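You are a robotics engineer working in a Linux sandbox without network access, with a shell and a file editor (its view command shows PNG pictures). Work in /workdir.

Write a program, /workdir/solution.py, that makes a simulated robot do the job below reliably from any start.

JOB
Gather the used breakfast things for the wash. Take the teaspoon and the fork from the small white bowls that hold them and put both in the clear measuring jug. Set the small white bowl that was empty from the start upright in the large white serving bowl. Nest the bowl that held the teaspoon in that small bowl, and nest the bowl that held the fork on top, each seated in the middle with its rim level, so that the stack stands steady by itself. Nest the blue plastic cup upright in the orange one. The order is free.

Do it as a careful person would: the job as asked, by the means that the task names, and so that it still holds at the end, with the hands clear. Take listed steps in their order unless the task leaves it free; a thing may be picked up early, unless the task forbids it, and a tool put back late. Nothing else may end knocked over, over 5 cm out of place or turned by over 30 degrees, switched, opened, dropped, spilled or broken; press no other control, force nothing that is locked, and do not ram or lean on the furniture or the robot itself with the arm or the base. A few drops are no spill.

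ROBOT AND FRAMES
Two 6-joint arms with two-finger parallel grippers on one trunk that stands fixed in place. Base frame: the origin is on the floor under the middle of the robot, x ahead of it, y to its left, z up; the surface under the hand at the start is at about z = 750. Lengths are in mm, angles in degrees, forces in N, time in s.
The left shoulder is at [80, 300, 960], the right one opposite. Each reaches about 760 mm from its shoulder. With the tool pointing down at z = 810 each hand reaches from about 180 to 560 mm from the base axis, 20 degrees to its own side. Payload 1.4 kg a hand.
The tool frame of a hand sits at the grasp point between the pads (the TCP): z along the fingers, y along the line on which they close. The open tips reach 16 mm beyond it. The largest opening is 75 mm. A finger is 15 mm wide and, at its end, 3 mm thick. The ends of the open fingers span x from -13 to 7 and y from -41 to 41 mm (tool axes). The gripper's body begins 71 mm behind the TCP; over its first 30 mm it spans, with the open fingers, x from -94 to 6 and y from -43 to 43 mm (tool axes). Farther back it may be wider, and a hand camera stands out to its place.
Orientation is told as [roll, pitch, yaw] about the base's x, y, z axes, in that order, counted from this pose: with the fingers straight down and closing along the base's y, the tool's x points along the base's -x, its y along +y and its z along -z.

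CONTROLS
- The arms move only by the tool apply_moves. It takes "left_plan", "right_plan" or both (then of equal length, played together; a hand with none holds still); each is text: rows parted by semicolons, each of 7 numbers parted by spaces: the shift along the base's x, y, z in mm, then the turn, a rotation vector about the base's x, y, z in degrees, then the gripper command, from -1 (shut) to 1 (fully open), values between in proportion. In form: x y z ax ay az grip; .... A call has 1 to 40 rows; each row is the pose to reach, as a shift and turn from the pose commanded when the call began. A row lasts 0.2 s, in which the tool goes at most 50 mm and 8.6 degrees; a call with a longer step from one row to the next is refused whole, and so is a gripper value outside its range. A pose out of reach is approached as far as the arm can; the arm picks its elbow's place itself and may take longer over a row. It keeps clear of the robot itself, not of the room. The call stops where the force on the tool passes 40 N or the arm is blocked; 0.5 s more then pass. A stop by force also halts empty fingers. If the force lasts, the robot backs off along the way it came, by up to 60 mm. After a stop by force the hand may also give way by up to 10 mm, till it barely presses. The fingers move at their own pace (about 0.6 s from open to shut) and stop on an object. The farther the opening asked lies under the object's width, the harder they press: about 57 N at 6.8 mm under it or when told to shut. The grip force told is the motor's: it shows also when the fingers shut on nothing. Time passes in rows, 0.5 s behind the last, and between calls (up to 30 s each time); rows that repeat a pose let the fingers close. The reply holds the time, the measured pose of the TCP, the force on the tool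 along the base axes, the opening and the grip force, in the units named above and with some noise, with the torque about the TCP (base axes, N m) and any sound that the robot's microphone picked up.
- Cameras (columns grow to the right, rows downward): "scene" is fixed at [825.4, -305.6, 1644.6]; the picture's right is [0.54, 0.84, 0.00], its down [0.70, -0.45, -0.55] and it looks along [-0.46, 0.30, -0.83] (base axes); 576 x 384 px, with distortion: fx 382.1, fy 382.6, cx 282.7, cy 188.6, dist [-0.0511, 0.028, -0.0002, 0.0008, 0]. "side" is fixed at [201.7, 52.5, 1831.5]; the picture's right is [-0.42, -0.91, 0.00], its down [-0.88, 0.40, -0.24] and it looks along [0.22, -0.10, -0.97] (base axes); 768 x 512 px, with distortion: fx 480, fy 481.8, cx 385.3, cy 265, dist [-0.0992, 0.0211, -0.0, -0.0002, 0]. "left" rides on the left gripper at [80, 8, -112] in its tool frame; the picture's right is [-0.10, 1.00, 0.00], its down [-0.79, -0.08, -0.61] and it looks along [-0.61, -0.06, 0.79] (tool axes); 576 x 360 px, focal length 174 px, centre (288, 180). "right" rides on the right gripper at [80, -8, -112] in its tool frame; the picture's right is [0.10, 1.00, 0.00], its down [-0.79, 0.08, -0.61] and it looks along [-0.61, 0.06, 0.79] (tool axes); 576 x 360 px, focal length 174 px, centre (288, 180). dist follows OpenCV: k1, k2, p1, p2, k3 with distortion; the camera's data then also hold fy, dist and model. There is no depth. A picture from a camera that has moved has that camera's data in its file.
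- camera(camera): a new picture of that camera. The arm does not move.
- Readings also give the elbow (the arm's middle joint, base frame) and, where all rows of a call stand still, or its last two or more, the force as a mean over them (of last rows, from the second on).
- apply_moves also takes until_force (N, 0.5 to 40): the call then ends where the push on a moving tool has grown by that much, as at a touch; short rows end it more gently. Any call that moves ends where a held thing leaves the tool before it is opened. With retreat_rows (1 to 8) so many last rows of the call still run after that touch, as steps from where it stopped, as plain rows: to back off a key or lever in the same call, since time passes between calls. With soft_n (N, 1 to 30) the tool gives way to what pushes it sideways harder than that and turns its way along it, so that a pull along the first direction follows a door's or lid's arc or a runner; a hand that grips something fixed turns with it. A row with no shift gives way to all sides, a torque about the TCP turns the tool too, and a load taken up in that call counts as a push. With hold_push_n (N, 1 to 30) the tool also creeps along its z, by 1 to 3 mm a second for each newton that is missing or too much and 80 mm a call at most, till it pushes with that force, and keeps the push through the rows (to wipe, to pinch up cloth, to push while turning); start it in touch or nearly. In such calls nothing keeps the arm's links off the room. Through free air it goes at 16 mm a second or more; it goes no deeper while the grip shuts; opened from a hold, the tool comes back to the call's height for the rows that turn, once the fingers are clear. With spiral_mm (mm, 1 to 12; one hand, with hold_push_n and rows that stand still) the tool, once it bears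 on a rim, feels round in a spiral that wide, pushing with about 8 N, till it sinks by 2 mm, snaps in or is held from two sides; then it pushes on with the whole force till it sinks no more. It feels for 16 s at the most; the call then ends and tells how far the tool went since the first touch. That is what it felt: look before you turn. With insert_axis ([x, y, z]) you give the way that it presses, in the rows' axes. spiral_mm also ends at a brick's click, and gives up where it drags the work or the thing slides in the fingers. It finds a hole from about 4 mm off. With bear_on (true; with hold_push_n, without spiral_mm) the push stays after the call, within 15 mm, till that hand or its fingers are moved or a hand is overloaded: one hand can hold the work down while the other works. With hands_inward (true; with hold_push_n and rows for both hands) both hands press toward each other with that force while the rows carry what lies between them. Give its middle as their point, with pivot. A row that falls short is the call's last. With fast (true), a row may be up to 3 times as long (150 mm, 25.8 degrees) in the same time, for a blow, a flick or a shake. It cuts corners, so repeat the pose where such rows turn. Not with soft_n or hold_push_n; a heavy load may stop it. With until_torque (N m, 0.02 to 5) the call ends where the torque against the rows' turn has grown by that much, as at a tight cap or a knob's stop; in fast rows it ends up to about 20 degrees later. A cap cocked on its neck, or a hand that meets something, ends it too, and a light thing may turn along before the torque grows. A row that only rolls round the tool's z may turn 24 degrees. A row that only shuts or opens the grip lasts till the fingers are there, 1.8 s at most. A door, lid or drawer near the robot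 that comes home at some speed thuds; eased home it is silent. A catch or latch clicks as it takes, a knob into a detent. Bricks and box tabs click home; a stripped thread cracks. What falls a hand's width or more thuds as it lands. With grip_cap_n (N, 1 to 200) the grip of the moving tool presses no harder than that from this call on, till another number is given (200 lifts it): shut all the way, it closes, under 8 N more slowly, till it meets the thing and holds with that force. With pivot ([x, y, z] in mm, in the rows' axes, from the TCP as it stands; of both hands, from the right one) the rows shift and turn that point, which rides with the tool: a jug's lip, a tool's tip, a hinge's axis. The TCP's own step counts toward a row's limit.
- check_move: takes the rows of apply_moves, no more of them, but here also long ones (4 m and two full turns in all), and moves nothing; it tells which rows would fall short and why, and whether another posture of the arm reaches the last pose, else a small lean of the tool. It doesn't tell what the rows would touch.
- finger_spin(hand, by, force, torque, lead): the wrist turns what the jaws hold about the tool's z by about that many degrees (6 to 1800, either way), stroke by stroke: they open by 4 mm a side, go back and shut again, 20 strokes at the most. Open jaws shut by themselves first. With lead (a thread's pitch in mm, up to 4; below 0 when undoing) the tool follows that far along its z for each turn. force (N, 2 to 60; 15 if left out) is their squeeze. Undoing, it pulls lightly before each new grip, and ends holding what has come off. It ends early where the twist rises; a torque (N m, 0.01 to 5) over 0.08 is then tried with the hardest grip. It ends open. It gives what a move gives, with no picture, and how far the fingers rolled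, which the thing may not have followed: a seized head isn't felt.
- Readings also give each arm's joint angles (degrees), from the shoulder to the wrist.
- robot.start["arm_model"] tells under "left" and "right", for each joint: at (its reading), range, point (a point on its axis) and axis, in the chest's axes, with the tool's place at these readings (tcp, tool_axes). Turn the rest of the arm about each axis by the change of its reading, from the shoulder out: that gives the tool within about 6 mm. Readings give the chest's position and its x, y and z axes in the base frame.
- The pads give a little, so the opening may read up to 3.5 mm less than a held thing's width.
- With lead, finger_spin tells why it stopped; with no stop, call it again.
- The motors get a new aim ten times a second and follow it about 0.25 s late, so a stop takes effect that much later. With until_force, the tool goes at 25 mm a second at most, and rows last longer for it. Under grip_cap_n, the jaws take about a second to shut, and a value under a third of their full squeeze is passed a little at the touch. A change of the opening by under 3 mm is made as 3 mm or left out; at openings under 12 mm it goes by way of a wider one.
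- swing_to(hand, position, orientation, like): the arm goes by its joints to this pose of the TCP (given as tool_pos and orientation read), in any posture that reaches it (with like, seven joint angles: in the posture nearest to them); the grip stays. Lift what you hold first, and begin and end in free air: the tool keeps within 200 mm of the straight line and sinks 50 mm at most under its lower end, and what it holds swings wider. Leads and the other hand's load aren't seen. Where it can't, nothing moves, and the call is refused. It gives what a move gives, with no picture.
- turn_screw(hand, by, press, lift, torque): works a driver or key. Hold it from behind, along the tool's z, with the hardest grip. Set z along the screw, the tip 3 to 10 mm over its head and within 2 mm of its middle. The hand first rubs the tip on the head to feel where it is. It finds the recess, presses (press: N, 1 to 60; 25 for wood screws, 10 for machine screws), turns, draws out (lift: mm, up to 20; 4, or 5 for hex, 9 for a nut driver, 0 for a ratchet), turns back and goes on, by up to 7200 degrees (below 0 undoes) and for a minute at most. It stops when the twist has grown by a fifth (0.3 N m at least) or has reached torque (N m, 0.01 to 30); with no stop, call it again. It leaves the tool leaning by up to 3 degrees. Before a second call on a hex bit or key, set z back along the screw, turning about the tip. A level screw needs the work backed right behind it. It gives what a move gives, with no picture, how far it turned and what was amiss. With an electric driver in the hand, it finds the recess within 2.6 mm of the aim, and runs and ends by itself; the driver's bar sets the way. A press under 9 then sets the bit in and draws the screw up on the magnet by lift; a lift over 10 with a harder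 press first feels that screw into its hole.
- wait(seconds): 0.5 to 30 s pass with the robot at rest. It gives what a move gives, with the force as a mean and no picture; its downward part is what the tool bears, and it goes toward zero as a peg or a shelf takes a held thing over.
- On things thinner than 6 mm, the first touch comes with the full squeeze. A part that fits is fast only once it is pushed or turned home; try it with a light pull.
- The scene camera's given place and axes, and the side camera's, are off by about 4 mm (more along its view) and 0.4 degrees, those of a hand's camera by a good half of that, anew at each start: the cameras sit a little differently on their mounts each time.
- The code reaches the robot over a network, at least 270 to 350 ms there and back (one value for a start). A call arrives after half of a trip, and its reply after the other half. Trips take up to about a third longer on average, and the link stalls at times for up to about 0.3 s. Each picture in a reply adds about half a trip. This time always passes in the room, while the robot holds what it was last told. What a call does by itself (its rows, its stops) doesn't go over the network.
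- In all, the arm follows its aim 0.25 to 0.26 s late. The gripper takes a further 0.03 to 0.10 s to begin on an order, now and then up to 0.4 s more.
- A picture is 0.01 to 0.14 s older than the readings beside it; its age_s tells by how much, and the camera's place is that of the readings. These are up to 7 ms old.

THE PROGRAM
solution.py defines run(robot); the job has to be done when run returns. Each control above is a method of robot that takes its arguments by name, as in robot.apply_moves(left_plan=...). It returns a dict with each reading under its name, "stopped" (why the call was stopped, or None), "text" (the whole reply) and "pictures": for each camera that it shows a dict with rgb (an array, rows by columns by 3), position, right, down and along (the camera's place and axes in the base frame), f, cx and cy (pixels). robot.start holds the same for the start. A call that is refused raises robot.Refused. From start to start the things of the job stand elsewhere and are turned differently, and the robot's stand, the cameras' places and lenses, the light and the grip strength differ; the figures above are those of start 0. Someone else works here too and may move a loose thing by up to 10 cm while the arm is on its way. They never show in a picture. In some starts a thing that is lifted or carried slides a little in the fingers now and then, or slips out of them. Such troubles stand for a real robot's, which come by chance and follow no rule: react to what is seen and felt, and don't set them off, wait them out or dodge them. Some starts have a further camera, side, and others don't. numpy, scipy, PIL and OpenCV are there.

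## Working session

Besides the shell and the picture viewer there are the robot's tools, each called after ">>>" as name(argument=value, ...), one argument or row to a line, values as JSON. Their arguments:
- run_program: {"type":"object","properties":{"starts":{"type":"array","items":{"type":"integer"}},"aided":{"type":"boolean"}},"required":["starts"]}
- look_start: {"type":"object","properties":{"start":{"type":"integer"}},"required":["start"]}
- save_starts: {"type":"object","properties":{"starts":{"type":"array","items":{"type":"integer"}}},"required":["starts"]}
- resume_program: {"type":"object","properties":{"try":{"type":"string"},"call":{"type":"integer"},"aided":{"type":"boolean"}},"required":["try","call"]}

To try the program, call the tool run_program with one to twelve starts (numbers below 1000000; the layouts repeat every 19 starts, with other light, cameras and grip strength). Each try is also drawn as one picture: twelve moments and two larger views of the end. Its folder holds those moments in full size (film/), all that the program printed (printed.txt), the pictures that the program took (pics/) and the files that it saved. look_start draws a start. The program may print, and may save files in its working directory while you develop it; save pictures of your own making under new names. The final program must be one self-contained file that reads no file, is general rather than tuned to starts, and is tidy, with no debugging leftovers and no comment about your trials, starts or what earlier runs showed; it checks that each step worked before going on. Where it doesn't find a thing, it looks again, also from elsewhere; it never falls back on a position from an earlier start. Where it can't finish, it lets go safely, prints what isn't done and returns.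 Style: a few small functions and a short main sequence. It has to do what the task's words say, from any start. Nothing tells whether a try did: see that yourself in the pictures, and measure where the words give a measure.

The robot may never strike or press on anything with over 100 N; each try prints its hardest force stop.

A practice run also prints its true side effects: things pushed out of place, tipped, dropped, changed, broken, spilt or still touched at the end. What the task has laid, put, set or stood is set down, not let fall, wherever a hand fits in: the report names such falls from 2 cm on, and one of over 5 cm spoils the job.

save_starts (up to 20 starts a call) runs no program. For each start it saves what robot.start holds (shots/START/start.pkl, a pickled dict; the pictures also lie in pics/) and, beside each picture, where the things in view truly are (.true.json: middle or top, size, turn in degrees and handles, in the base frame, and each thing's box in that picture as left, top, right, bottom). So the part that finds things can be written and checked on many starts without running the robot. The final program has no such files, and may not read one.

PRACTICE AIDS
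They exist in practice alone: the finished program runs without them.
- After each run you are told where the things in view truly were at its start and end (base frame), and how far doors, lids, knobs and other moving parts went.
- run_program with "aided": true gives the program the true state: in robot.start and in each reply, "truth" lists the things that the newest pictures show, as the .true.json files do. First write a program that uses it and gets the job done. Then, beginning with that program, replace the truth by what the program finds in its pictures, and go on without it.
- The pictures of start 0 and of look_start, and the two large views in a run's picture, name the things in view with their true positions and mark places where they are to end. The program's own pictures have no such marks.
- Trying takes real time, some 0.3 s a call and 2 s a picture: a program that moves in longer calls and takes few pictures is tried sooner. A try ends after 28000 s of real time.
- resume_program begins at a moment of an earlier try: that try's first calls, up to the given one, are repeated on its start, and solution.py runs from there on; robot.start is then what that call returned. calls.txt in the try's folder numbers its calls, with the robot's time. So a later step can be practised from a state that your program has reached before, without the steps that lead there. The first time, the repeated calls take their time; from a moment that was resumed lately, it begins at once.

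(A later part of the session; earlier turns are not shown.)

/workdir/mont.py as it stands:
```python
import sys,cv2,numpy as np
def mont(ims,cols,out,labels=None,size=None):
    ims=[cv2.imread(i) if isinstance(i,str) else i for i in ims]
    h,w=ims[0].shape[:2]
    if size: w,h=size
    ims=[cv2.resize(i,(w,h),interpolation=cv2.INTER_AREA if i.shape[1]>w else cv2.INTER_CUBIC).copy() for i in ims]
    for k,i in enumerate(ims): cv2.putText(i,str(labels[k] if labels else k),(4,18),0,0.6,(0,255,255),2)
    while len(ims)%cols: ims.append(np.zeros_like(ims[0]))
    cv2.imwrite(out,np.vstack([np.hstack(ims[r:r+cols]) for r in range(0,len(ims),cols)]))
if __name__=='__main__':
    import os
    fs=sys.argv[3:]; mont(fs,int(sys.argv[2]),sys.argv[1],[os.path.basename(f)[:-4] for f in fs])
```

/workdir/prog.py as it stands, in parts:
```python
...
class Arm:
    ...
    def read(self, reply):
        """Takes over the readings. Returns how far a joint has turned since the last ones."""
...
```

>>> run_program(
  starts=[145,146,147,148,149,150,151,152,153,154],
)

```text
start 145: the program ran to its end; ended at 718 s after 460 calls; force stops 0; side effects: none; picture: runs/046_start145/film.png
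truly, at the start (base frame, mm): teaspoon middle [430.0, -21.0, 814.0], turned -90.0 degrees; measuring jug middle [642.0, -111.0, 822.0], turned 171.0 degrees; fork middle [450.0, -230.0, 828.0], turned -90.0 degrees; cereal bowl middle [430.0, 190.0, 784.0], turned -90.0 degrees; serving bowl middle [650.0, 200.0, 800.0], turned -90.0 degrees; cereal bowl middle [430.0, -20.0, 784.0], turned -90.0 degrees; cereal bowl top [430.0, 190.0, 758.0], turned -90.0 degrees; cereal bowl middle [450.0, -230.0, 784.0], turned -90.0 degrees; bowl top [430.0, -20.0, 758.0], turned -90.0 degrees; plastic cup middle [583.0, -243.0, 800.0], turned -15.0 degrees; plastic cup middle [711.0, -272.0, 800.0], turned 96.0 degrees; tumbler middle [660.0, -525.0, 796.0], turned -90.0 degrees; tumbler middle [672.0, -618.0, 796.0], turned -90.0 degrees
truly, at the end (base frame, mm): teaspoon middle [666.0, -105.0, 804.0], turned 158.0 degrees; measuring jug middle [641.0, -111.0, 822.0], turned 171.0 degrees; fork middle [670.0, -115.0, 835.0], turned -169.0 degrees; cereal bowl middle [653.0, 202.0, 792.0], turned -7.0 degrees; serving bowl middle [650.0, 200.0, 800.0], turned -90.0 degrees; cereal bowl middle [653.0, 203.0, 817.0], turned -8.0 degrees; cereal bowl top [653.0, 202.0, 766.0], turned -7.0 degrees; cereal bowl middle [654.0, 202.0, 841.0], turned -51.0 degrees; bowl top [653.0, 203.0, 791.0], turned -8.0 degrees; plastic cup middle [713.0, -271.0, 845.0], turned -24.0 degrees; plastic beaker top [713.0, -271.0, 754.0], turned 96.0 degrees

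start 146: the program ran to its end; ended at 718 s after 467 calls; force stops 0; side effects: none; picture: runs/046_start146/film.png
truly, at the start (base frame, mm): teaspoon middle [330.0, -71.0, 814.0], turned -90.0 degrees; measuring jug middle [494.0, -94.0, 822.0], turned 80.0 degrees; fork middle [350.0, -280.0, 828.0], turned -90.0 degrees; cereal bowl middle [330.0, 140.0, 784.0], turned -90.0 degrees; serving bowl middle [550.0, 150.0, 800.0], turned -90.0 degrees; cereal bowl middle [330.0, -70.0, 784.0], turned -90.0 degrees; cereal bowl top [330.0, 140.0, 758.0], turned -90.0 degrees; cereal bowl middle [350.0, -280.0, 784.0], turned -90.0 degrees; bowl top [330.0, -70.0, 758.0], turned -90.0 degrees; plastic cup middle [581.0, -390.0, 800.0], turned -116.0 degrees; plastic beaker top [498.0, -270.0, 754.0], turned 40.0 degrees; plastic cup middle [498.0, -270.0, 800.0], turned 40.0 degrees; tumbler middle [560.0, -575.0, 796.0], turned -90.0 degrees; hanging loop middle [704.0, -104.0, 753.0]; microfibre cloth middle [665.0, -36.0, 768.0], its own corners [[556.0, -4.0, 755.0], [665.0, -40.0, 753.0], [713.0, -77.0, 753.0], [667.0, -40.0, 791.0]], 31% lying open; tumbler middle [572.0, -668.0, 796.0], turned -90.0 degrees
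truly, at the end (base frame, mm): teaspoon middle [485.0, -92.0, 807.0], turned -142.0 degrees; measuring jug middle [494.0, -93.0, 822.0], turned 80.0 degrees; fork middle [502.0, -102.0, 836.0], turned -157.0 degrees; cereal bowl middle [551.0, 152.0, 792.0], turned -50.0 degrees; serving bowl middle [550.0, 150.0, 800.0], turned -90.0 degrees; cereal bowl middle [549.0, 153.0, 817.0], turned -59.0 degrees; cereal bowl top [551.0, 152.0, 766.0], turned -50.0 degrees; cereal bowl middle [548.0, 152.0, 841.0], turned -81.0 degrees; bowl top [549.0, 153.0, 791.0], turned -59.0 degrees; plastic cup middle [498.0, -269.0, 844.0], turned -123.0 degrees; plastic beaker top [498.0, -269.0, 754.0], turned 38.0 degrees; plastic cup middle [498.0, -269.0, 800.0], turned 38.0 degrees

start 147: the program ran to its end; ended at 913 s after 566 calls; force stops 0; side effects: none; picture: runs/046_start147/film.png
truly, at the start (base frame, mm): teaspoon middle [430.0, -21.0, 814.0], turned -90.0 degrees; measuring jug middle [605.0, -87.0, 822.0], turned -88.0 degrees; fork middle [450.0, -230.0, 828.0], turned -90.0 degrees; cereal bowl middle [430.0, 190.0, 784.0], turned -90.0 degrees; serving bowl middle [650.0, 200.0, 800.0], turned -90.0 degrees; cereal bowl middle [430.0, -20.0, 784.0], turned -90.0 degrees; cereal bowl top [430.0, 190.0, 758.0], turned -90.0 degrees; cereal bowl middle [450.0, -230.0, 784.0], turned -90.0 degrees; bowl top [430.0, -20.0, 758.0], turned -90.0 degrees; plastic cup middle [622.0, -251.0, 800.0], turned 93.0 degrees; plastic beaker top [719.0, -242.0, 754.0], turned -180.0 degrees; plastic cup middle [719.0, -242.0, 800.0], turned -180.0 degrees; tumbler middle [660.0, -525.0, 796.0], turned -90.0 degrees; tumbler middle [672.0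, -618.0, 796.0], turned -90.0 degrees
truly, at the end (base frame, mm): teaspoon middle [598.0, -84.0, 806.0], turned 134.0 degrees; measuring jug middle [605.0, -86.0, 822.0], turned -87.0 degrees; fork middle [615.0, -66.0, 835.0], turned -156.0 degrees; cereal bowl middle [649.0, 203.0, 792.0], turned -19.0 degrees; serving bowl middle [650.0, 200.0, 800.0], turned -90.0 degrees; cereal bowl middle [648.0, 202.0, 817.0], turned -11.0 degrees; cereal bowl top [649.0, 203.0, 766.0], turned -19.0 degrees; cereal bowl middle [650.0, 198.0, 841.0], turned -52.0 degrees; bowl top [648.0, 202.0, 791.0], turned -11.0 degrees; plastic cup middle [725.0, -238.0, 844.0], turned 45.0 degrees; plastic beaker top [725.0, -238.0, 754.0], turned 175.0 degrees

start 148: the program ran to its end; ended at 777 s after 495 calls; force stops 0; side effects: none; picture: runs/046_start148/film.png
truly, at the start (base frame, mm): teaspoon middle [430.0, 79.0, 814.0], turned -90.0 degrees; measuring jug middle [581.0, 54.0, 822.0], turned 91.0 degrees; fork middle [450.0, -130.0, 828.0], turned -90.0 degrees; cereal bowl middle [430.0, 290.0, 784.0], turned -90.0 degrees; serving bowl middle [650.0, 300.0, 800.0], turned -90.0 degrees; cereal bowl middle [430.0, 80.0, 784.0], turned -90.0 degrees; cereal bowl top [430.0, 290.0, 758.0], turned -90.0 degrees; cereal bowl middle [450.0, -130.0, 784.0], turned -90.0 degrees; bowl top [430.0, 80.0, 758.0], turned -90.0 degrees; plastic cup middle [655.0, -310.0, 800.0], turned 22.0 degrees; plastic beaker top [656.0, -207.0, 754.0], turned 94.0 degrees; plastic cup middle [656.0, -207.0, 800.0], turned 94.0 degrees; tumbler middle [660.0, -425.0, 796.0], turned -90.0 degrees; tumbler middle [672.0, -518.0, 796.0], turned -90.0 degrees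; microfibre cloth middle [765.0, 114.0, 768.0], its own corners [[656.0, 146.0, 755.0], [765.0, 110.0, 753.0], [813.0, 73.0, 753.0], [767.0, 110.0, 791.0]], 31% lying open
truly, at the end (base frame, mm): teaspoon middle [583.0, 27.0, 805.0], turned 169.0 degrees; measuring jug middle [581.0, 54.0, 822.0], turned 91.0 degrees; fork middle [589.0, 47.0, 836.0], turned -137.0 degrees; cereal bowl middle [650.0, 302.0, 792.0], turned -9.0 degrees; serving bowl middle [650.0, 300.0, 800.0], turned -90.0 degrees; cereal bowl middle [653.0, 302.0, 817.0], turned -10.0 degrees; cereal bowl middle [655.0, 305.0, 841.0], turned -50.0 degrees; bowl top [653.0, 302.0, 791.0], turned -10.0 degrees; plastic cup middle [659.0, -207.0, 844.0], turned 17.0 degrees; plastic beaker top [660.0, -206.0, 754.0], turned 94.0 degrees

start 149: the program ran to its end; ended at 721 s after 469 calls; force stops 0; side effects: none; picture: runs/046_start149/film.png
truly, at the start (base frame, mm): teaspoon middle [430.0, 79.0, 814.0], turned -90.0 degrees; measuring jug middle [610.0, 5.0, 822.0], turned -90.0 degrees; fork middle [450.0, -130.0, 828.0], turned -90.0 degrees; cereal bowl middle [430.0, 290.0, 784.0], turned -90.0 degrees; serving bowl middle [650.0, 300.0, 800.0], turned -90.0 degrees; cereal bowl middle [430.0, 80.0, 784.0], turned -90.0 degrees; cereal bowl top [430.0, 290.0, 758.0], turned -90.0 degrees; cereal bowl middle [450.0, -130.0, 784.0], turned -90.0 degrees; bowl top [430.0, 80.0, 758.0], turned -90.0 degrees; plastic cup middle [702.0, -280.0, 800.0], turned -138.0 degrees; plastic beaker top [690.0, -132.0, 754.0], turned -89.0 degrees; tumbler middle [660.0, -425.0, 796.0], turned -90.0 degrees; plastic cup middle [690.0, -132.0, 800.0], turned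 -89.0 degrees; tumbler middle [672.0, -518.0, 796.0], turned -90.0 degrees; microfibre cloth middle [765.0, 114.0, 768.0], its own corners [[656.0, 146.0, 755.0], [765.0, 110.0, 753.0], [813.0, 73.0, 753.0], [767.0, 110.0, 791.0]], 31% lying open
truly, at the end (base frame, mm): teaspoon middle [607.0, 15.0, 805.0], turned 119.0 degrees; measuring jug middle [610.0, 5.0, 822.0], turned -90.0 degrees; fork middle [622.0, 21.0, 836.0], turned -155.0 degrees; cereal bowl middle [651.0, 305.0, 792.0], turned -16.0 degrees; serving bowl middle [650.0, 300.0, 800.0], turned -90.0 degrees; cereal bowl middle [652.0, 303.0, 817.0], turned -8.0 degrees; cereal bowl middle [652.0, 302.0, 841.0], turned -36.0 degrees; bowl top [652.0, 303.0, 791.0], turned -8.0 degrees; plastic cup middle [693.0, -130.0, 844.0], turned -145.0 degrees; plastic beaker top [693.0, -130.0, 754.0], turned -91.0 degrees

start 150: the program ran to its end; ended at 758 s after 509 calls; force stops 0; side effects: none; picture: runs/046_start150/film.png
truly, at the start (base frame, mm): teaspoon middle [430.0, -21.0, 814.0], turned -90.0 degrees; measuring jug middle [644.0, -113.0, 822.0], turned -10.0 degrees; fork middle [450.0, -230.0, 828.0], turned -90.0 degrees; cereal bowl middle [430.0, 190.0, 784.0], turned -90.0 degrees; serving bowl middle [650.0, 200.0, 800.0], turned -90.0 degrees; cereal bowl middle [430.0, -20.0, 784.0], turned -90.0 degrees; cereal bowl top [430.0, 190.0, 758.0], turned -90.0 degrees; cereal bowl middle [450.0, -230.0, 784.0], turned -90.0 degrees; bowl top [430.0, -20.0, 758.0], turned -90.0 degrees; plastic cup middle [620.0, -382.0, 800.0], turned 42.0 degrees; plastic beaker top [713.0, -256.0, 754.0], turned 170.0 degrees; plastic cup middle [713.0, -256.0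, 800.0], turned 170.0 degrees; tumbler middle [660.0, -525.0, 796.0], turned -90.0 degrees; tumbler middle [672.0, -618.0, 796.0], turned -90.0 degrees
truly, at the end (base frame, mm): teaspoon middle [639.0, -118.0, 807.0], turned -142.0 degrees; measuring jug middle [644.0, -113.0, 822.0], turned -10.0 degrees; fork middle [640.0, -104.0, 836.0], turned -159.0 degrees; cereal bowl middle [652.0, 203.0, 792.0], turned -20.0 degrees; serving bowl middle [650.0, 200.0, 800.0], turned -90.0 degrees; cereal bowl middle [651.0, 204.0, 817.0], turned -11.0 degrees; cereal bowl top [652.0, 203.0, 766.0], turned -20.0 degrees; cereal bowl middle [653.0, 204.0, 841.0], turned -51.0 degrees; bowl top [651.0, 204.0, 791.0], turned -11.0 degrees; plastic cup middle [713.0, -256.0, 846.0], turned 1.0 degrees; plastic beaker top [713.0, -256.0, 754.0], turned 171.0 degrees

start 151: the program ran to its end; ended at 759 s after 468 calls; force stops 0; side effects: none; picture: runs/046_start151/film.png
truly, at the start (base frame, mm): teaspoon middle [430.0, 79.0, 814.0], turned -90.0 degrees; measuring jug middle [610.0, 5.0, 822.0], turned -90.0 degrees; fork middle [450.0, -130.0, 828.0], turned -90.0 degrees; cereal bowl middle [430.0, 290.0, 784.0], turned -90.0 degrees; serving bowl middle [650.0, 300.0, 800.0], turned -90.0 degrees; cereal bowl middle [430.0, 80.0, 784.0], turned -90.0 degrees; cereal bowl top [430.0, 290.0, 758.0], turned -90.0 degrees; cereal bowl middle [450.0, -130.0, 784.0], turned -90.0 degrees; bowl top [430.0, 80.0, 758.0], turned -90.0 degrees; plastic cup middle [609.0, -140.0, 800.0], turned -81.0 degrees; plastic beaker top [671.0, -248.0, 754.0], turned -106.0 degrees; plastic cup middle [671.0, -248.0, 800.0], turned -106.0 degrees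; tumbler middle [660.0, -425.0, 796.0], turned -90.0 degrees; tumbler middle [672.0, -518.0, 796.0], turned -90.0 degrees; microfibre cloth middle [765.0, 114.0, 768.0], its own corners [[656.0, 146.0, 755.0], [765.0, 110.0, 753.0], [813.0, 73.0, 753.0], [767.0, 110.0, 791.0]], 31% lying open
truly, at the end (base frame, mm): teaspoon middle [613.0, 11.0, 806.0], turned -170.0 degrees; measuring jug middle [609.0, 7.0, 822.0], turned -87.0 degrees; fork middle [614.0, 33.0, 836.0], turned -140.0 degrees; cereal bowl middle [650.0, 304.0, 792.0], turned -15.0 degrees; serving bowl middle [650.0, 300.0, 800.0], turned -90.0 degrees; cereal bowl middle [650.0, 305.0, 817.0], turned -11.0 degrees; cereal bowl middle [650.0, 304.0, 841.0], turned -43.0 degrees; bowl top [650.0, 305.0, 791.0], turned -11.0 degrees; plastic cup middle [672.0, -247.0, 844.0], turned -139.0 degrees; plastic beaker top [672.0, -247.0, 754.0], turned -107.0 degrees

start 152: the program ran to its end; ended at 809 s after 529 calls; force stops 0; side effects: none; picture: runs/046_start152/film.png
truly, at the start (base frame, mm): teaspoon middle [330.0, 29.0, 814.0], turned -90.0 degrees; measuring jug middle [510.0, -45.0, 822.0], turned -90.0 degrees; fork middle [350.0, -180.0, 828.0], turned -90.0 degrees; cereal bowl middle [330.0, 240.0, 784.0], turned -90.0 degrees; serving bowl middle [550.0, 250.0, 800.0], turned -90.0 degrees; cereal bowl middle [330.0, 30.0, 784.0], turned -90.0 degrees; cereal bowl top [330.0, 240.0, 758.0], turned -90.0 degrees; cereal bowl middle [350.0, -180.0, 784.0], turned -90.0 degrees; bowl top [330.0, 30.0, 758.0], turned -90.0 degrees; plastic cup middle [485.0, -213.0, 800.0], turned -89.0 degrees; plastic beaker top [586.0, -235.0, 754.0], turned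 167.0 degrees; plastic cup middle [586.0, -235.0, 800.0], turned 167.0 degrees; tumbler middle [560.0, -475.0, 796.0], turned -90.0 degrees; tumbler middle [572.0, -568.0, 796.0], turned -90.0 degrees; microfibre cloth middle [665.0, 64.0, 768.0], its own corners [[556.0, 96.0, 755.0], [665.0, 60.0, 753.0], [713.0, 23.0, 753.0], [667.0, 60.0, 791.0]], 31% lying open; hanging loop middle [704.0, -4.0, 753.0]
truly, at the end (base frame, mm): teaspoon middle [507.0, -40.0, 806.0], turned 147.0 degrees; measuring jug middle [510.0, -45.0, 822.0], turned -90.0 degrees; fork middle [518.0, -21.0, 836.0], turned -143.0 degrees; cereal bowl middle [549.0, 250.0, 792.0], turned -59.0 degrees; serving bowl middle [550.0, 250.0, 800.0], turned -90.0 degrees; cereal bowl middle [548.0, 247.0, 817.0], turned -58.0 degrees; cereal bowl middle [545.0, 248.0, 841.0], turned -70.0 degrees; bowl top [548.0, 247.0, 791.0], turned -58.0 degrees; plastic cup middle [586.0, -235.0, 844.0], turned -68.0 degrees; plastic beaker top [586.0, -235.0, 754.0], turned 165.0 degrees; tumbler middle [560.0, -475.0, 796.0], turned -90.0 degrees; plastic cup middle [586.0, -235.0, 800.0], turned 165.0 degrees

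start 153: the program ran to its end; ended at 754 s after 469 calls; force stops 0; side effects: none; picture: runs/046_start153/film.png
truly, at the start (base frame, mm): teaspoon middle [480.0, 29.0, 814.0], turned -90.0 degrees; measuring jug middle [681.0, -96.0, 822.0], turned -8.0 degrees; fork middle [500.0, -180.0, 828.0], turned -90.0 degrees; cereal bowl middle [480.0, 240.0, 784.0], turned -90.0 degrees; serving bowl middle [700.0, 250.0, 800.0], turned -90.0 degrees; cereal bowl middle [480.0, 30.0, 784.0], turned -90.0 degrees; cereal bowl top [480.0, 240.0, 758.0], turned -90.0 degrees; cereal bowl middle [500.0, -180.0, 784.0], turned -90.0 degrees; bowl top [480.0, 30.0, 758.0], turned -90.0 degrees; plastic cup middle [737.0, -335.0, 800.0], turned 75.0 degrees; plastic beaker top [709.0, -233.0, 754.0], turned 94.0 degrees; plastic cup middle [709.0, -233.0, 800.0], turned 94.0 degrees; tumbler middle [710.0, -475.0, 796.0], turned -90.0 degrees; tumbler middle [722.0, -568.0, 796.0], turned -90.0 degrees
truly, at the end (base frame, mm): teaspoon middle [670.0, -74.0, 821.0], turned 161.0 degrees; measuring jug middle [682.0, -96.0, 822.0], turned -7.0 degrees; fork middle [676.0, -83.0, 836.0], turned -155.0 degrees; cereal bowl middle [699.0, 252.0, 792.0], turned -11.0 degrees; serving bowl middle [700.0, 250.0, 800.0], turned -90.0 degrees; cereal bowl middle [700.0, 251.0, 817.0], turned -29.0 degrees; cereal bowl top [699.0, 252.0, 766.0], turned -11.0 degrees; cereal bowl middle [701.0, 249.0, 841.0], turned -47.0 degrees; bowl top [700.0, 251.0, 791.0], turned -29.0 degrees; plastic cup middle [717.0, -232.0, 844.0], turned 94.0 degrees; plastic beaker top [717.0, -232.0, 754.0], turned 95.0 degrees

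start 154: the program ran to its end; ended at 719 s after 464 calls; force stops 0; side effects: none; picture: runs/046_start154/film.png
truly, at the start (base frame, mm): teaspoon middle [380.0, 29.0, 814.0], turned -90.0 degrees; measuring jug middle [578.0, -59.0, 822.0], turned 95.0 degrees; fork middle [400.0, -180.0, 828.0], turned -90.0 degrees; cereal bowl middle [380.0, 240.0, 784.0], turned -90.0 degrees; serving bowl middle [600.0, 250.0, 800.0], turned -90.0 degrees; cereal bowl middle [380.0, 30.0, 784.0], turned -90.0 degrees; cereal bowl top [380.0, 240.0, 758.0], turned -90.0 degrees; cereal bowl middle [400.0, -180.0, 784.0], turned -90.0 degrees; bowl top [380.0, 30.0, 758.0], turned -90.0 degrees; plastic cup middle [591.0, -304.0, 800.0], turned 90.0 degrees; plastic beaker top [645.0, -205.0, 754.0], turned -168.0 degrees; plastic cup middle [645.0, -205.0, 800.0], turned -168.0 degrees; tumbler middle [610.0, -475.0, 796.0], turned -90.0 degrees; tumbler middle [622.0, -568.0, 796.0], turned -90.0 degrees; microfibre cloth middle [715.0, 64.0, 768.0], its own corners [[606.0, 96.0, 755.0], [715.0, 60.0, 753.0], [763.0, 23.0, 753.0], [717.0, 60.0, 791.0]], 31% lying open
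truly, at the end (base frame, mm): teaspoon middle [574.0, -81.0, 805.0], turned 117.0 degrees; measuring jug middle [578.0, -59.0, 822.0], turned 95.0 degrees; fork middle [592.0, -75.0, 836.0], turned -160.0 degrees; cereal bowl middle [602.0, 251.0, 792.0], turned -26.0 degrees; serving bowl middle [600.0, 250.0, 800.0], turned -90.0 degrees; cereal bowl middle [602.0, 252.0, 817.0], turned -41.0 degrees; cereal bowl middle [604.0, 249.0, 841.0], turned -61.0 degrees; bowl top [602.0, 252.0, 791.0], turned -41.0 degrees; plastic cup middle [647.0, -204.0, 844.0], turned 61.0 degrees; plastic beaker top [648.0, -204.0, 754.0], turned -168.0 degrees
```

```bash
cd /workdir; python3 - <<'E'
import glob,cv2,numpy as np
from mont import mont
fs=[sorted(glob.glob(f'runs/046_start{s}/film/*.png'))[-1] for s in range(145,155)]
mont(fs,4,'/tmp/m.png',list(range(145,155)),size=(500,333))
for s in range(145,155):
    d=f'runs/046_start{s}'; print(s,repr(open(d+'/printed.txt').read()))
    # order of cameras: one letter each, reviews (all cameras) marked
    seq=''.join({'scene':'S','side':'s','left':'l','right':'r'}[f.split('_')[-1][:-4]] for f in sorted(glob.glob(d+'/pics/*.png')))
    print('  ',seq.replace('Sslr','|').replace('Slr','|').replace('Ss','.').replace('S','.'))
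E
```

```text
145 ''
   lr...||rrrllrrrr|rrrr|r.r.r.r.r.|rr|rrrr|r.r.r.r.r.|rr|lllll.|l.l.l.l.l.||lllll.|l.l.l.l.l.||lllll.|l.l.l.l.l.||rrrrr.|r.r.r.r.r.|
146 ''
   lr...||rrrllrrrr|rrrr|r.r.r.r.r.|rr|rrrrr|r.r.r.r.r.|rr|lllll.|l.l.l.l.l.||lllll.|l.l.l.l.l.||llllll.|l.l.l.l.l.||rrrrr.|r.r.r.r.r.|
147 ''
   lr...||rrrllrrrr|rrrrr|r.r.r.r.r.|rr|lllll|l.l.l.l.l.|rr|ll|llllll.|lllll.|l.l.l.l.l.||llll|rrrlllll.|l.l.l.l.l.||lllll.|l.l.l.l.l.l.||rrrrr.|r.r.r.r.r.|
148 ''
   lr...||rrlllllrr|rrrr||lllr|r.r.r.r.r.|ll|lllll|l.l.l.l.l.|ll|lllll.|l.l.l.l.l.||lllll.|l.l.l.l.l.||llllll.|l.l.l.l.l.||rrrrr.|r.r.r.r.r.|
149 ''
   lr...||rrlllllrr|rrrr|r.r.r.r.r.|ll|lllll|l.l.l.l.l.|ll|lllll.|l.l.l.l.l.||lllll.|l.l.l.l.l.||lllll.|l.l.l.l.l.l.||rrrrr.|r.r.r.r.r.|
150 ''
   lr...||rrrllrrrr|rrrr|r.r.r.r.r.|rr|rrrrr|r.r.r.r.r.r.|rr|lllll.|lllllllll.|l.l.l.l.l.||lllll.|l.l.l.l.l.||lllll.|l.l.l.l.l.||rrrrr.|r.r.r.r.r.|
151 ''
   lr...||rrlllllrr|rrrr|r.r.r.r.r.|ll|lllll|l.l.l.l.l.|ll|lllll.|l.l.l.l.l.||lllll.|l.l.l.l.l.||lllll.|l.l.l.l.l.l.||rrrrr.|r.r.r.r.r.|
152 ''
   lr...||rrrllllrr|rrrr|r.r.r.r.r.|rr|lll|lllll|l.l.l.l.l.|rr|lllll.|llllllll.|l.l.l.l.l.||lllll.|l.l.l.l.l.||llllll.|l.l.l.l.l.||rrrrr.|r.r.r.r.r.|
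153 ''
   lr...||rrrllllrr|rrrrr|r.r.r.r.r.|rr|lllll|l.l.l.l.l.|rr|lllll.|l.l.l.l.l.||lllll.|l.l.l.l.l.||lllll.|l.l.l.l.l.||rrrrr.|r.r.r.r.r.|
154 ''
   lr...||rrrllllrr|rrrr|r.r.r.r.r.|rr|lllll|l.l.l.l.l.|rr|lllll.|l.l.l.l.l.||lllll.|l.l.l.l.l.||lllll.|l.l.l.l.l.||rrrrr.|r.r.r.r.r.|
```

View /tmp/m.png

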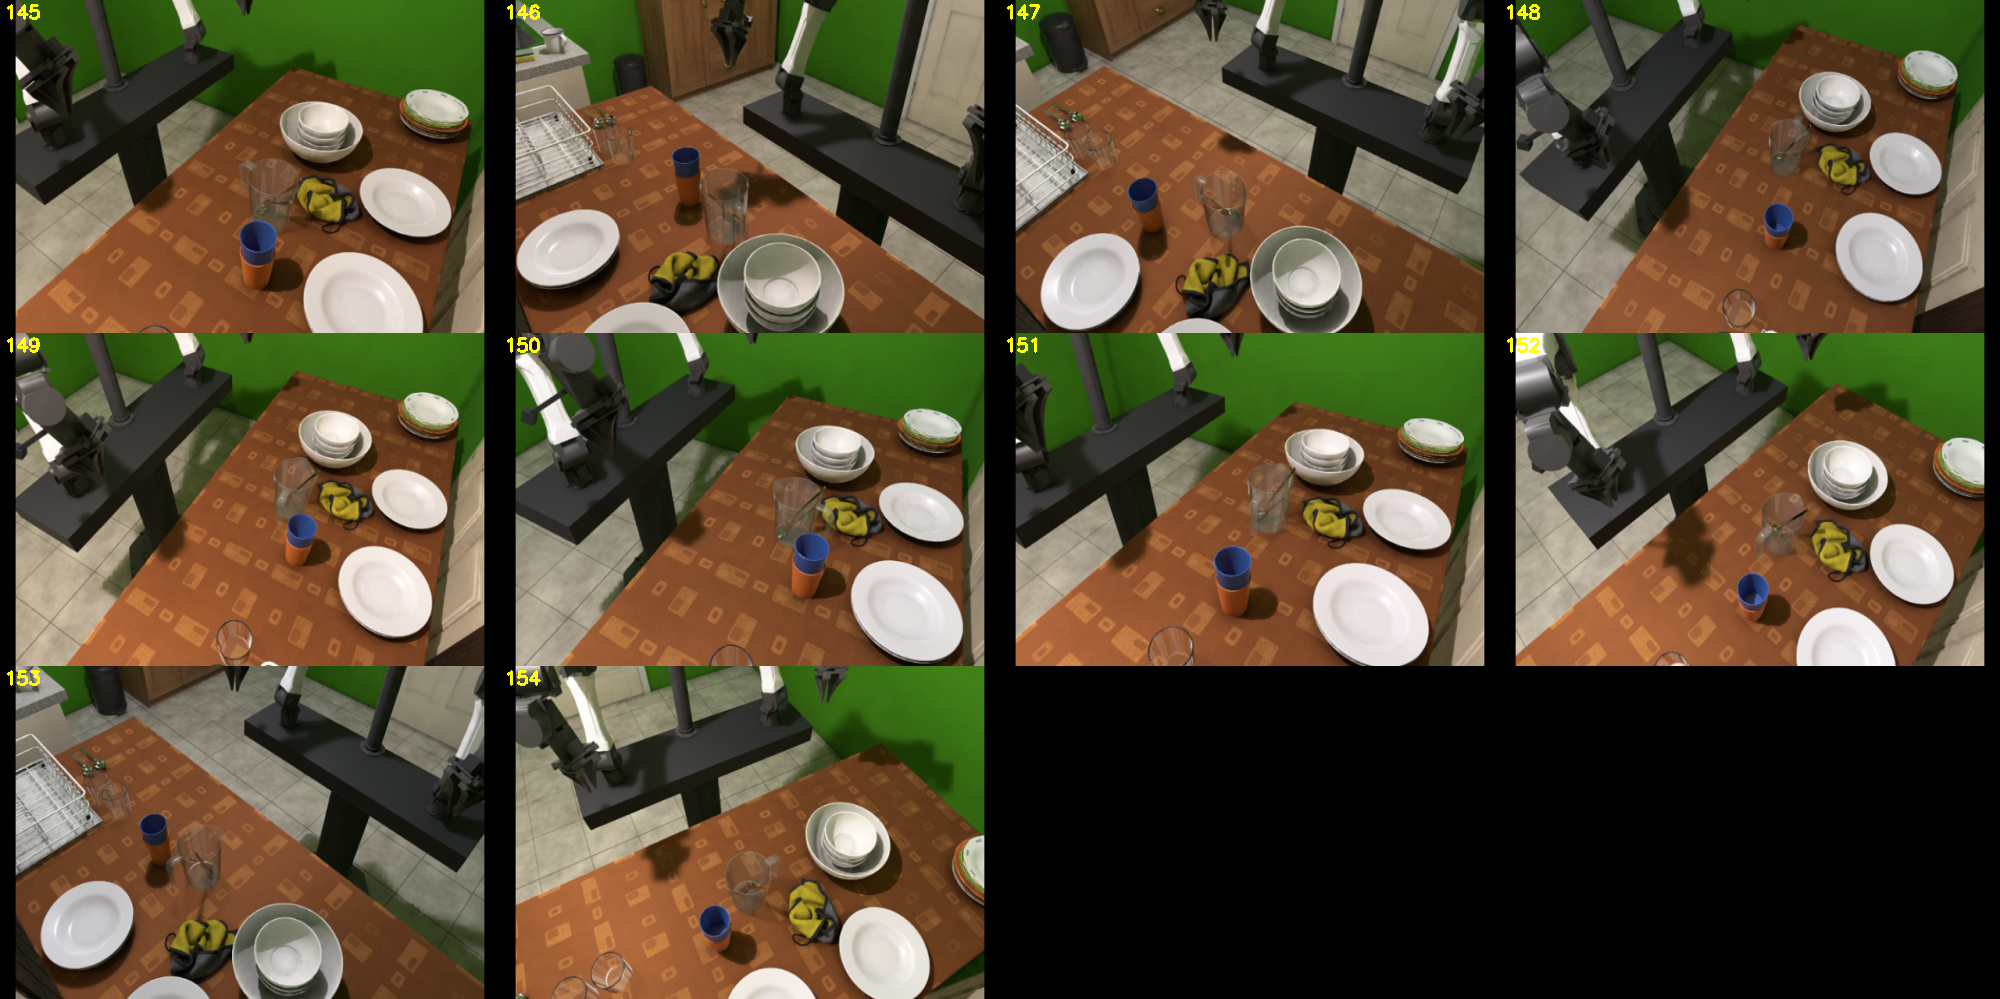

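```bash
cd /workdir; python3 - <<'E'
import glob,cv2,numpy as np,os,re
from mont import mont
def scenes(s):
    fs=sorted(glob.glob(f'runs/046_start{s}/pics/*.png')); out=[]
    for i,f in enumerate(fs):
        if f.endswith('scene.png'):
            nxt=[g.split('_')[-1][:-4] for g in fs[i+1:i+4]]
            out.append((f,'R' if [n for n in nxt if n!='side'][:2]==['left','right'] else '.'))
    return out
for s in (147,148,150,152): print(s,' '.join(os.path.basename(f)[:3]+k for f,k in scenes(s)))
E
```

```text
147 000. 001. 008. 010R 014R 062R 093R 100. 105. 110. 115. 120. 132R 145R 176R 183. 188. 193. 198. 203. 215R 228R 245R 269. 289R 310. 316R 323. 328. 333. 338. 348. 352R 356R 381R 413. 419R 426. 431. 437. 442. 452. 456R 460R 480. 486R 493. 498. 503. 508. 513. 523. 527R 531R 551. 557R 564. 569. 574. 579. 589. 593R
148 000. 001. 008. 010R 014R 063R 090R 097R 117R 124. 129. 134. 139. 144. 156R 169R 200R 208. 213. 218. 223. 228. 239R 252R 273. 279R 286. 291. 296. 301. 311. 315R 319R 339. 345R 352. 357. 362. 367. 377. 381R 385R 411. 417R 424. 429. 434. 439. 449. 453R 457R 477. 483R 490. 495. 500. 505. 515. 519R
150 000. 001. 008. 010R 014R 062R 089R 096. 101. 106. 111. 116. 128R 141R 170R 177. 182. 187. 192. 197. 202. 213R 226R 247. 256R 290. 296R 303. 308. 313. 318. 328. 332R 336R 356. 362R 369. 374. 379. 384. 394. 398R 402R 422. 428R 435. 440. 445. 450. 460. 464R 468R 488. 494R 501. 506. 511. 516. 527. 531R
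152 000. 001. 008. 010R 014R 061R 088R 095. 100. 106. 111. 116. 128R 141R 165R 197R 204. 209. 214. 219. 224. 235R 247R 268. 275R 305. 311R 318. 323. 328. 333. 343. 347R 351R 371. 377R 384. 389. 394. 399. 409. 413R 417R 442. 448R 455. 460. 465. 470. 481. 485R 489R 509. 515R 522. 527. 532. 537. 547. 551R
```

```bash
cd /workdir; python3 - <<'E'
import glob
from mont import mont
sel={147:[228,245,269,289,316,356,381,413],148:[63,90,97,117],150:[226,247,256,290],152:[141,165,247,268,275,305]}
fs=[f'runs/046_start{s}/pics/{n:03d}_scene.png' for s,ns in sel.items() for n in ns]
mont(fs,4,'/tmp/m.png',[f'{s}/{n}' for s,ns in sel.items() for n in ns],size=(480,320))
E
```

```text
(no output)
```

View /tmp/m.png

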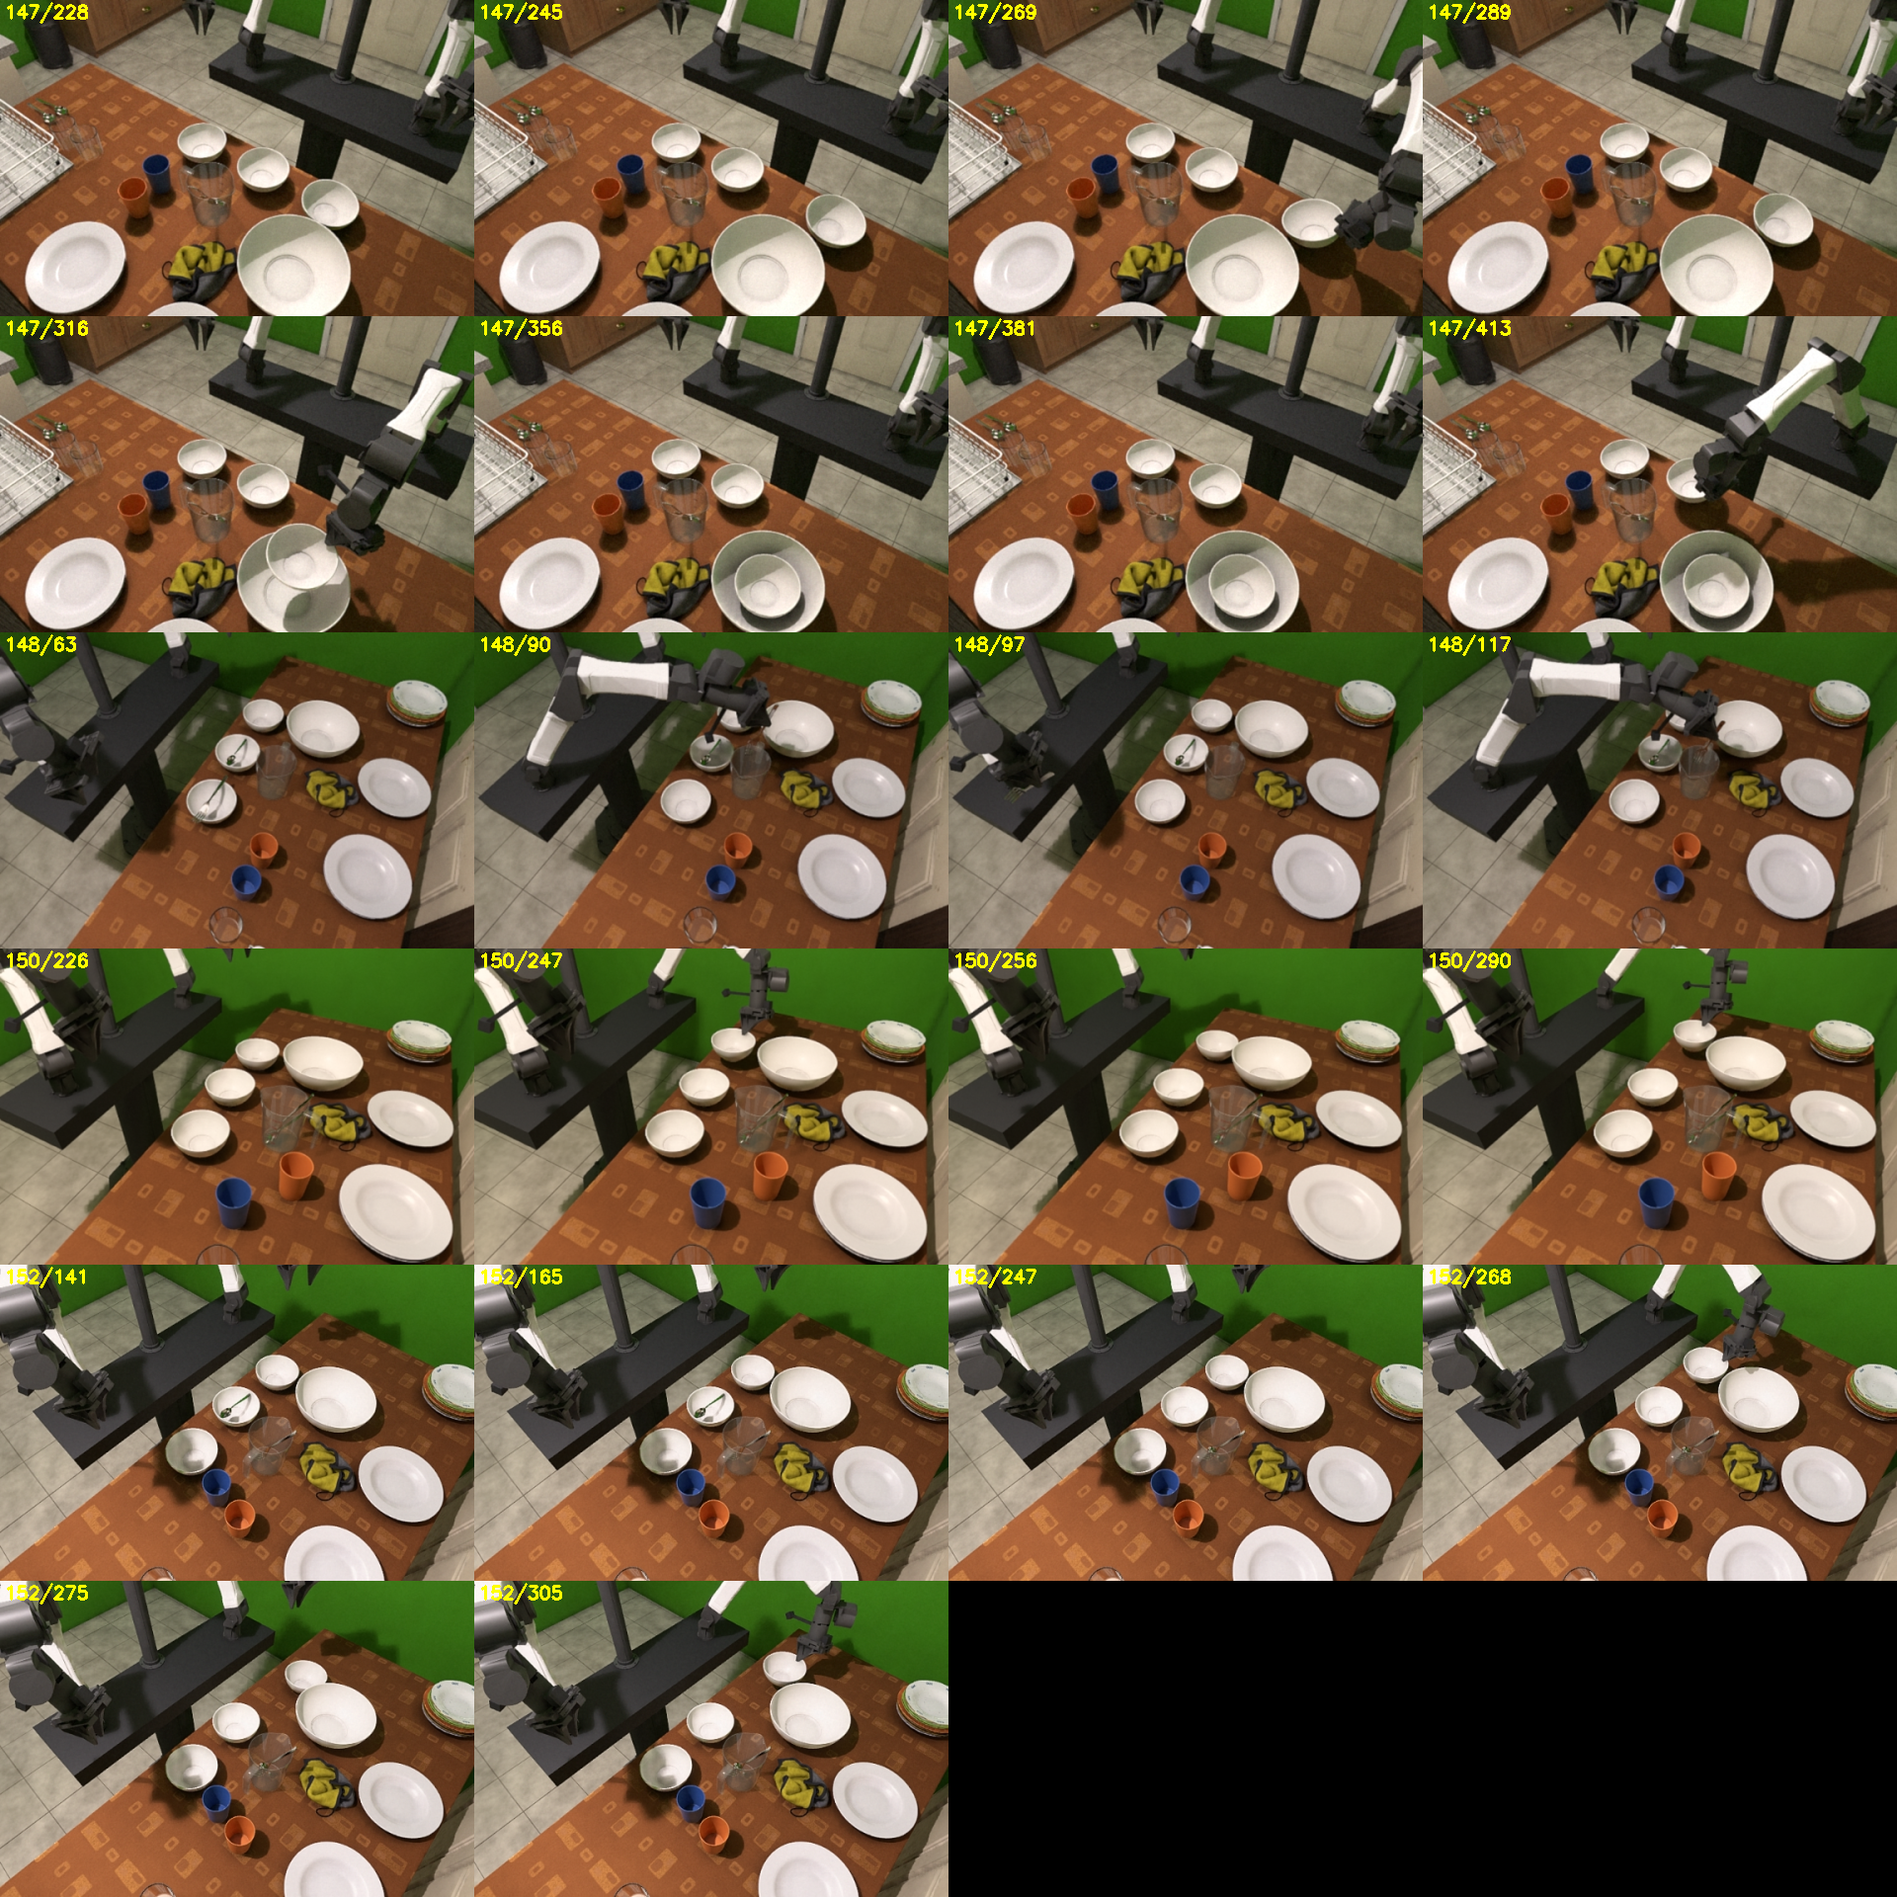

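```bash
cd /workdir; python3 - <<'E'
import glob,os
from mont import mont
fs=[];lab=[]
for s,a,b,c in((147,361,379,'left'),(152,146,163,'left'),(148,80,94,'right'),(148,101,116,'left')):
    for f in sorted(glob.glob(f'runs/046_start{s}/pics/*_{c}.png')):
        n=int(os.path.basename(f)[:3])
        if a<=n<=b: fs.append(f); lab.append(f'{s}/{n}')
mont(fs,4,'/tmp/m.png',lab,size=(480,300)); print(lab)
E
sed -n 342,362p runs/046_start147/calls.txt | awk '{printf "%s:%s:%s  ", $1,$2,substr($4,1,3)}'; echo; sed -n 128,152p runs/046_start152/calls.txt | awk '{printf "%s:%s:%s  ", $1,$2,substr($4,1,3)}'
```

```text
['147/362', '147/365', '147/368', '147/371', '152/148', '152/151', '152/154', '148/80', '148/93', '148/104', '148/107', '148/110']
342:562.9:app  343:563.2:cam  344:565.2:app  345:567.1:app  346:568.8:app  347:569.9:app  348:571.5:app  349:572.6:app  350:576.4:app  351:577.5:app  352:577.8:cam  353:578.4:cam  354:578.9:cam  355:579.4:cam  356:585.5:app  357:586.6:app  358:586.9:cam  359:590.0:app  360:591.1:app  361:591.5:cam  362:615.6:app  
128:239.1:app  129:240.2:app  130:240.5:cam  131:243.7:app  132:244.8:app  133:245.0:cam  134:248.4:app  135:249.4:app  136:249.7:cam  137:253.5:app  138:254.6:app  139:256.5:app  140:257.5:app  141:259.8:app  142:260.9:app  143:267.0:app  144:268.0:app  145:268.5:cam  146:269.0:cam  147:269.5:cam  148:270.0:cam  149:289.0:app  150:290.1:app  151:290.4:cam  152:293.5:app  
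```

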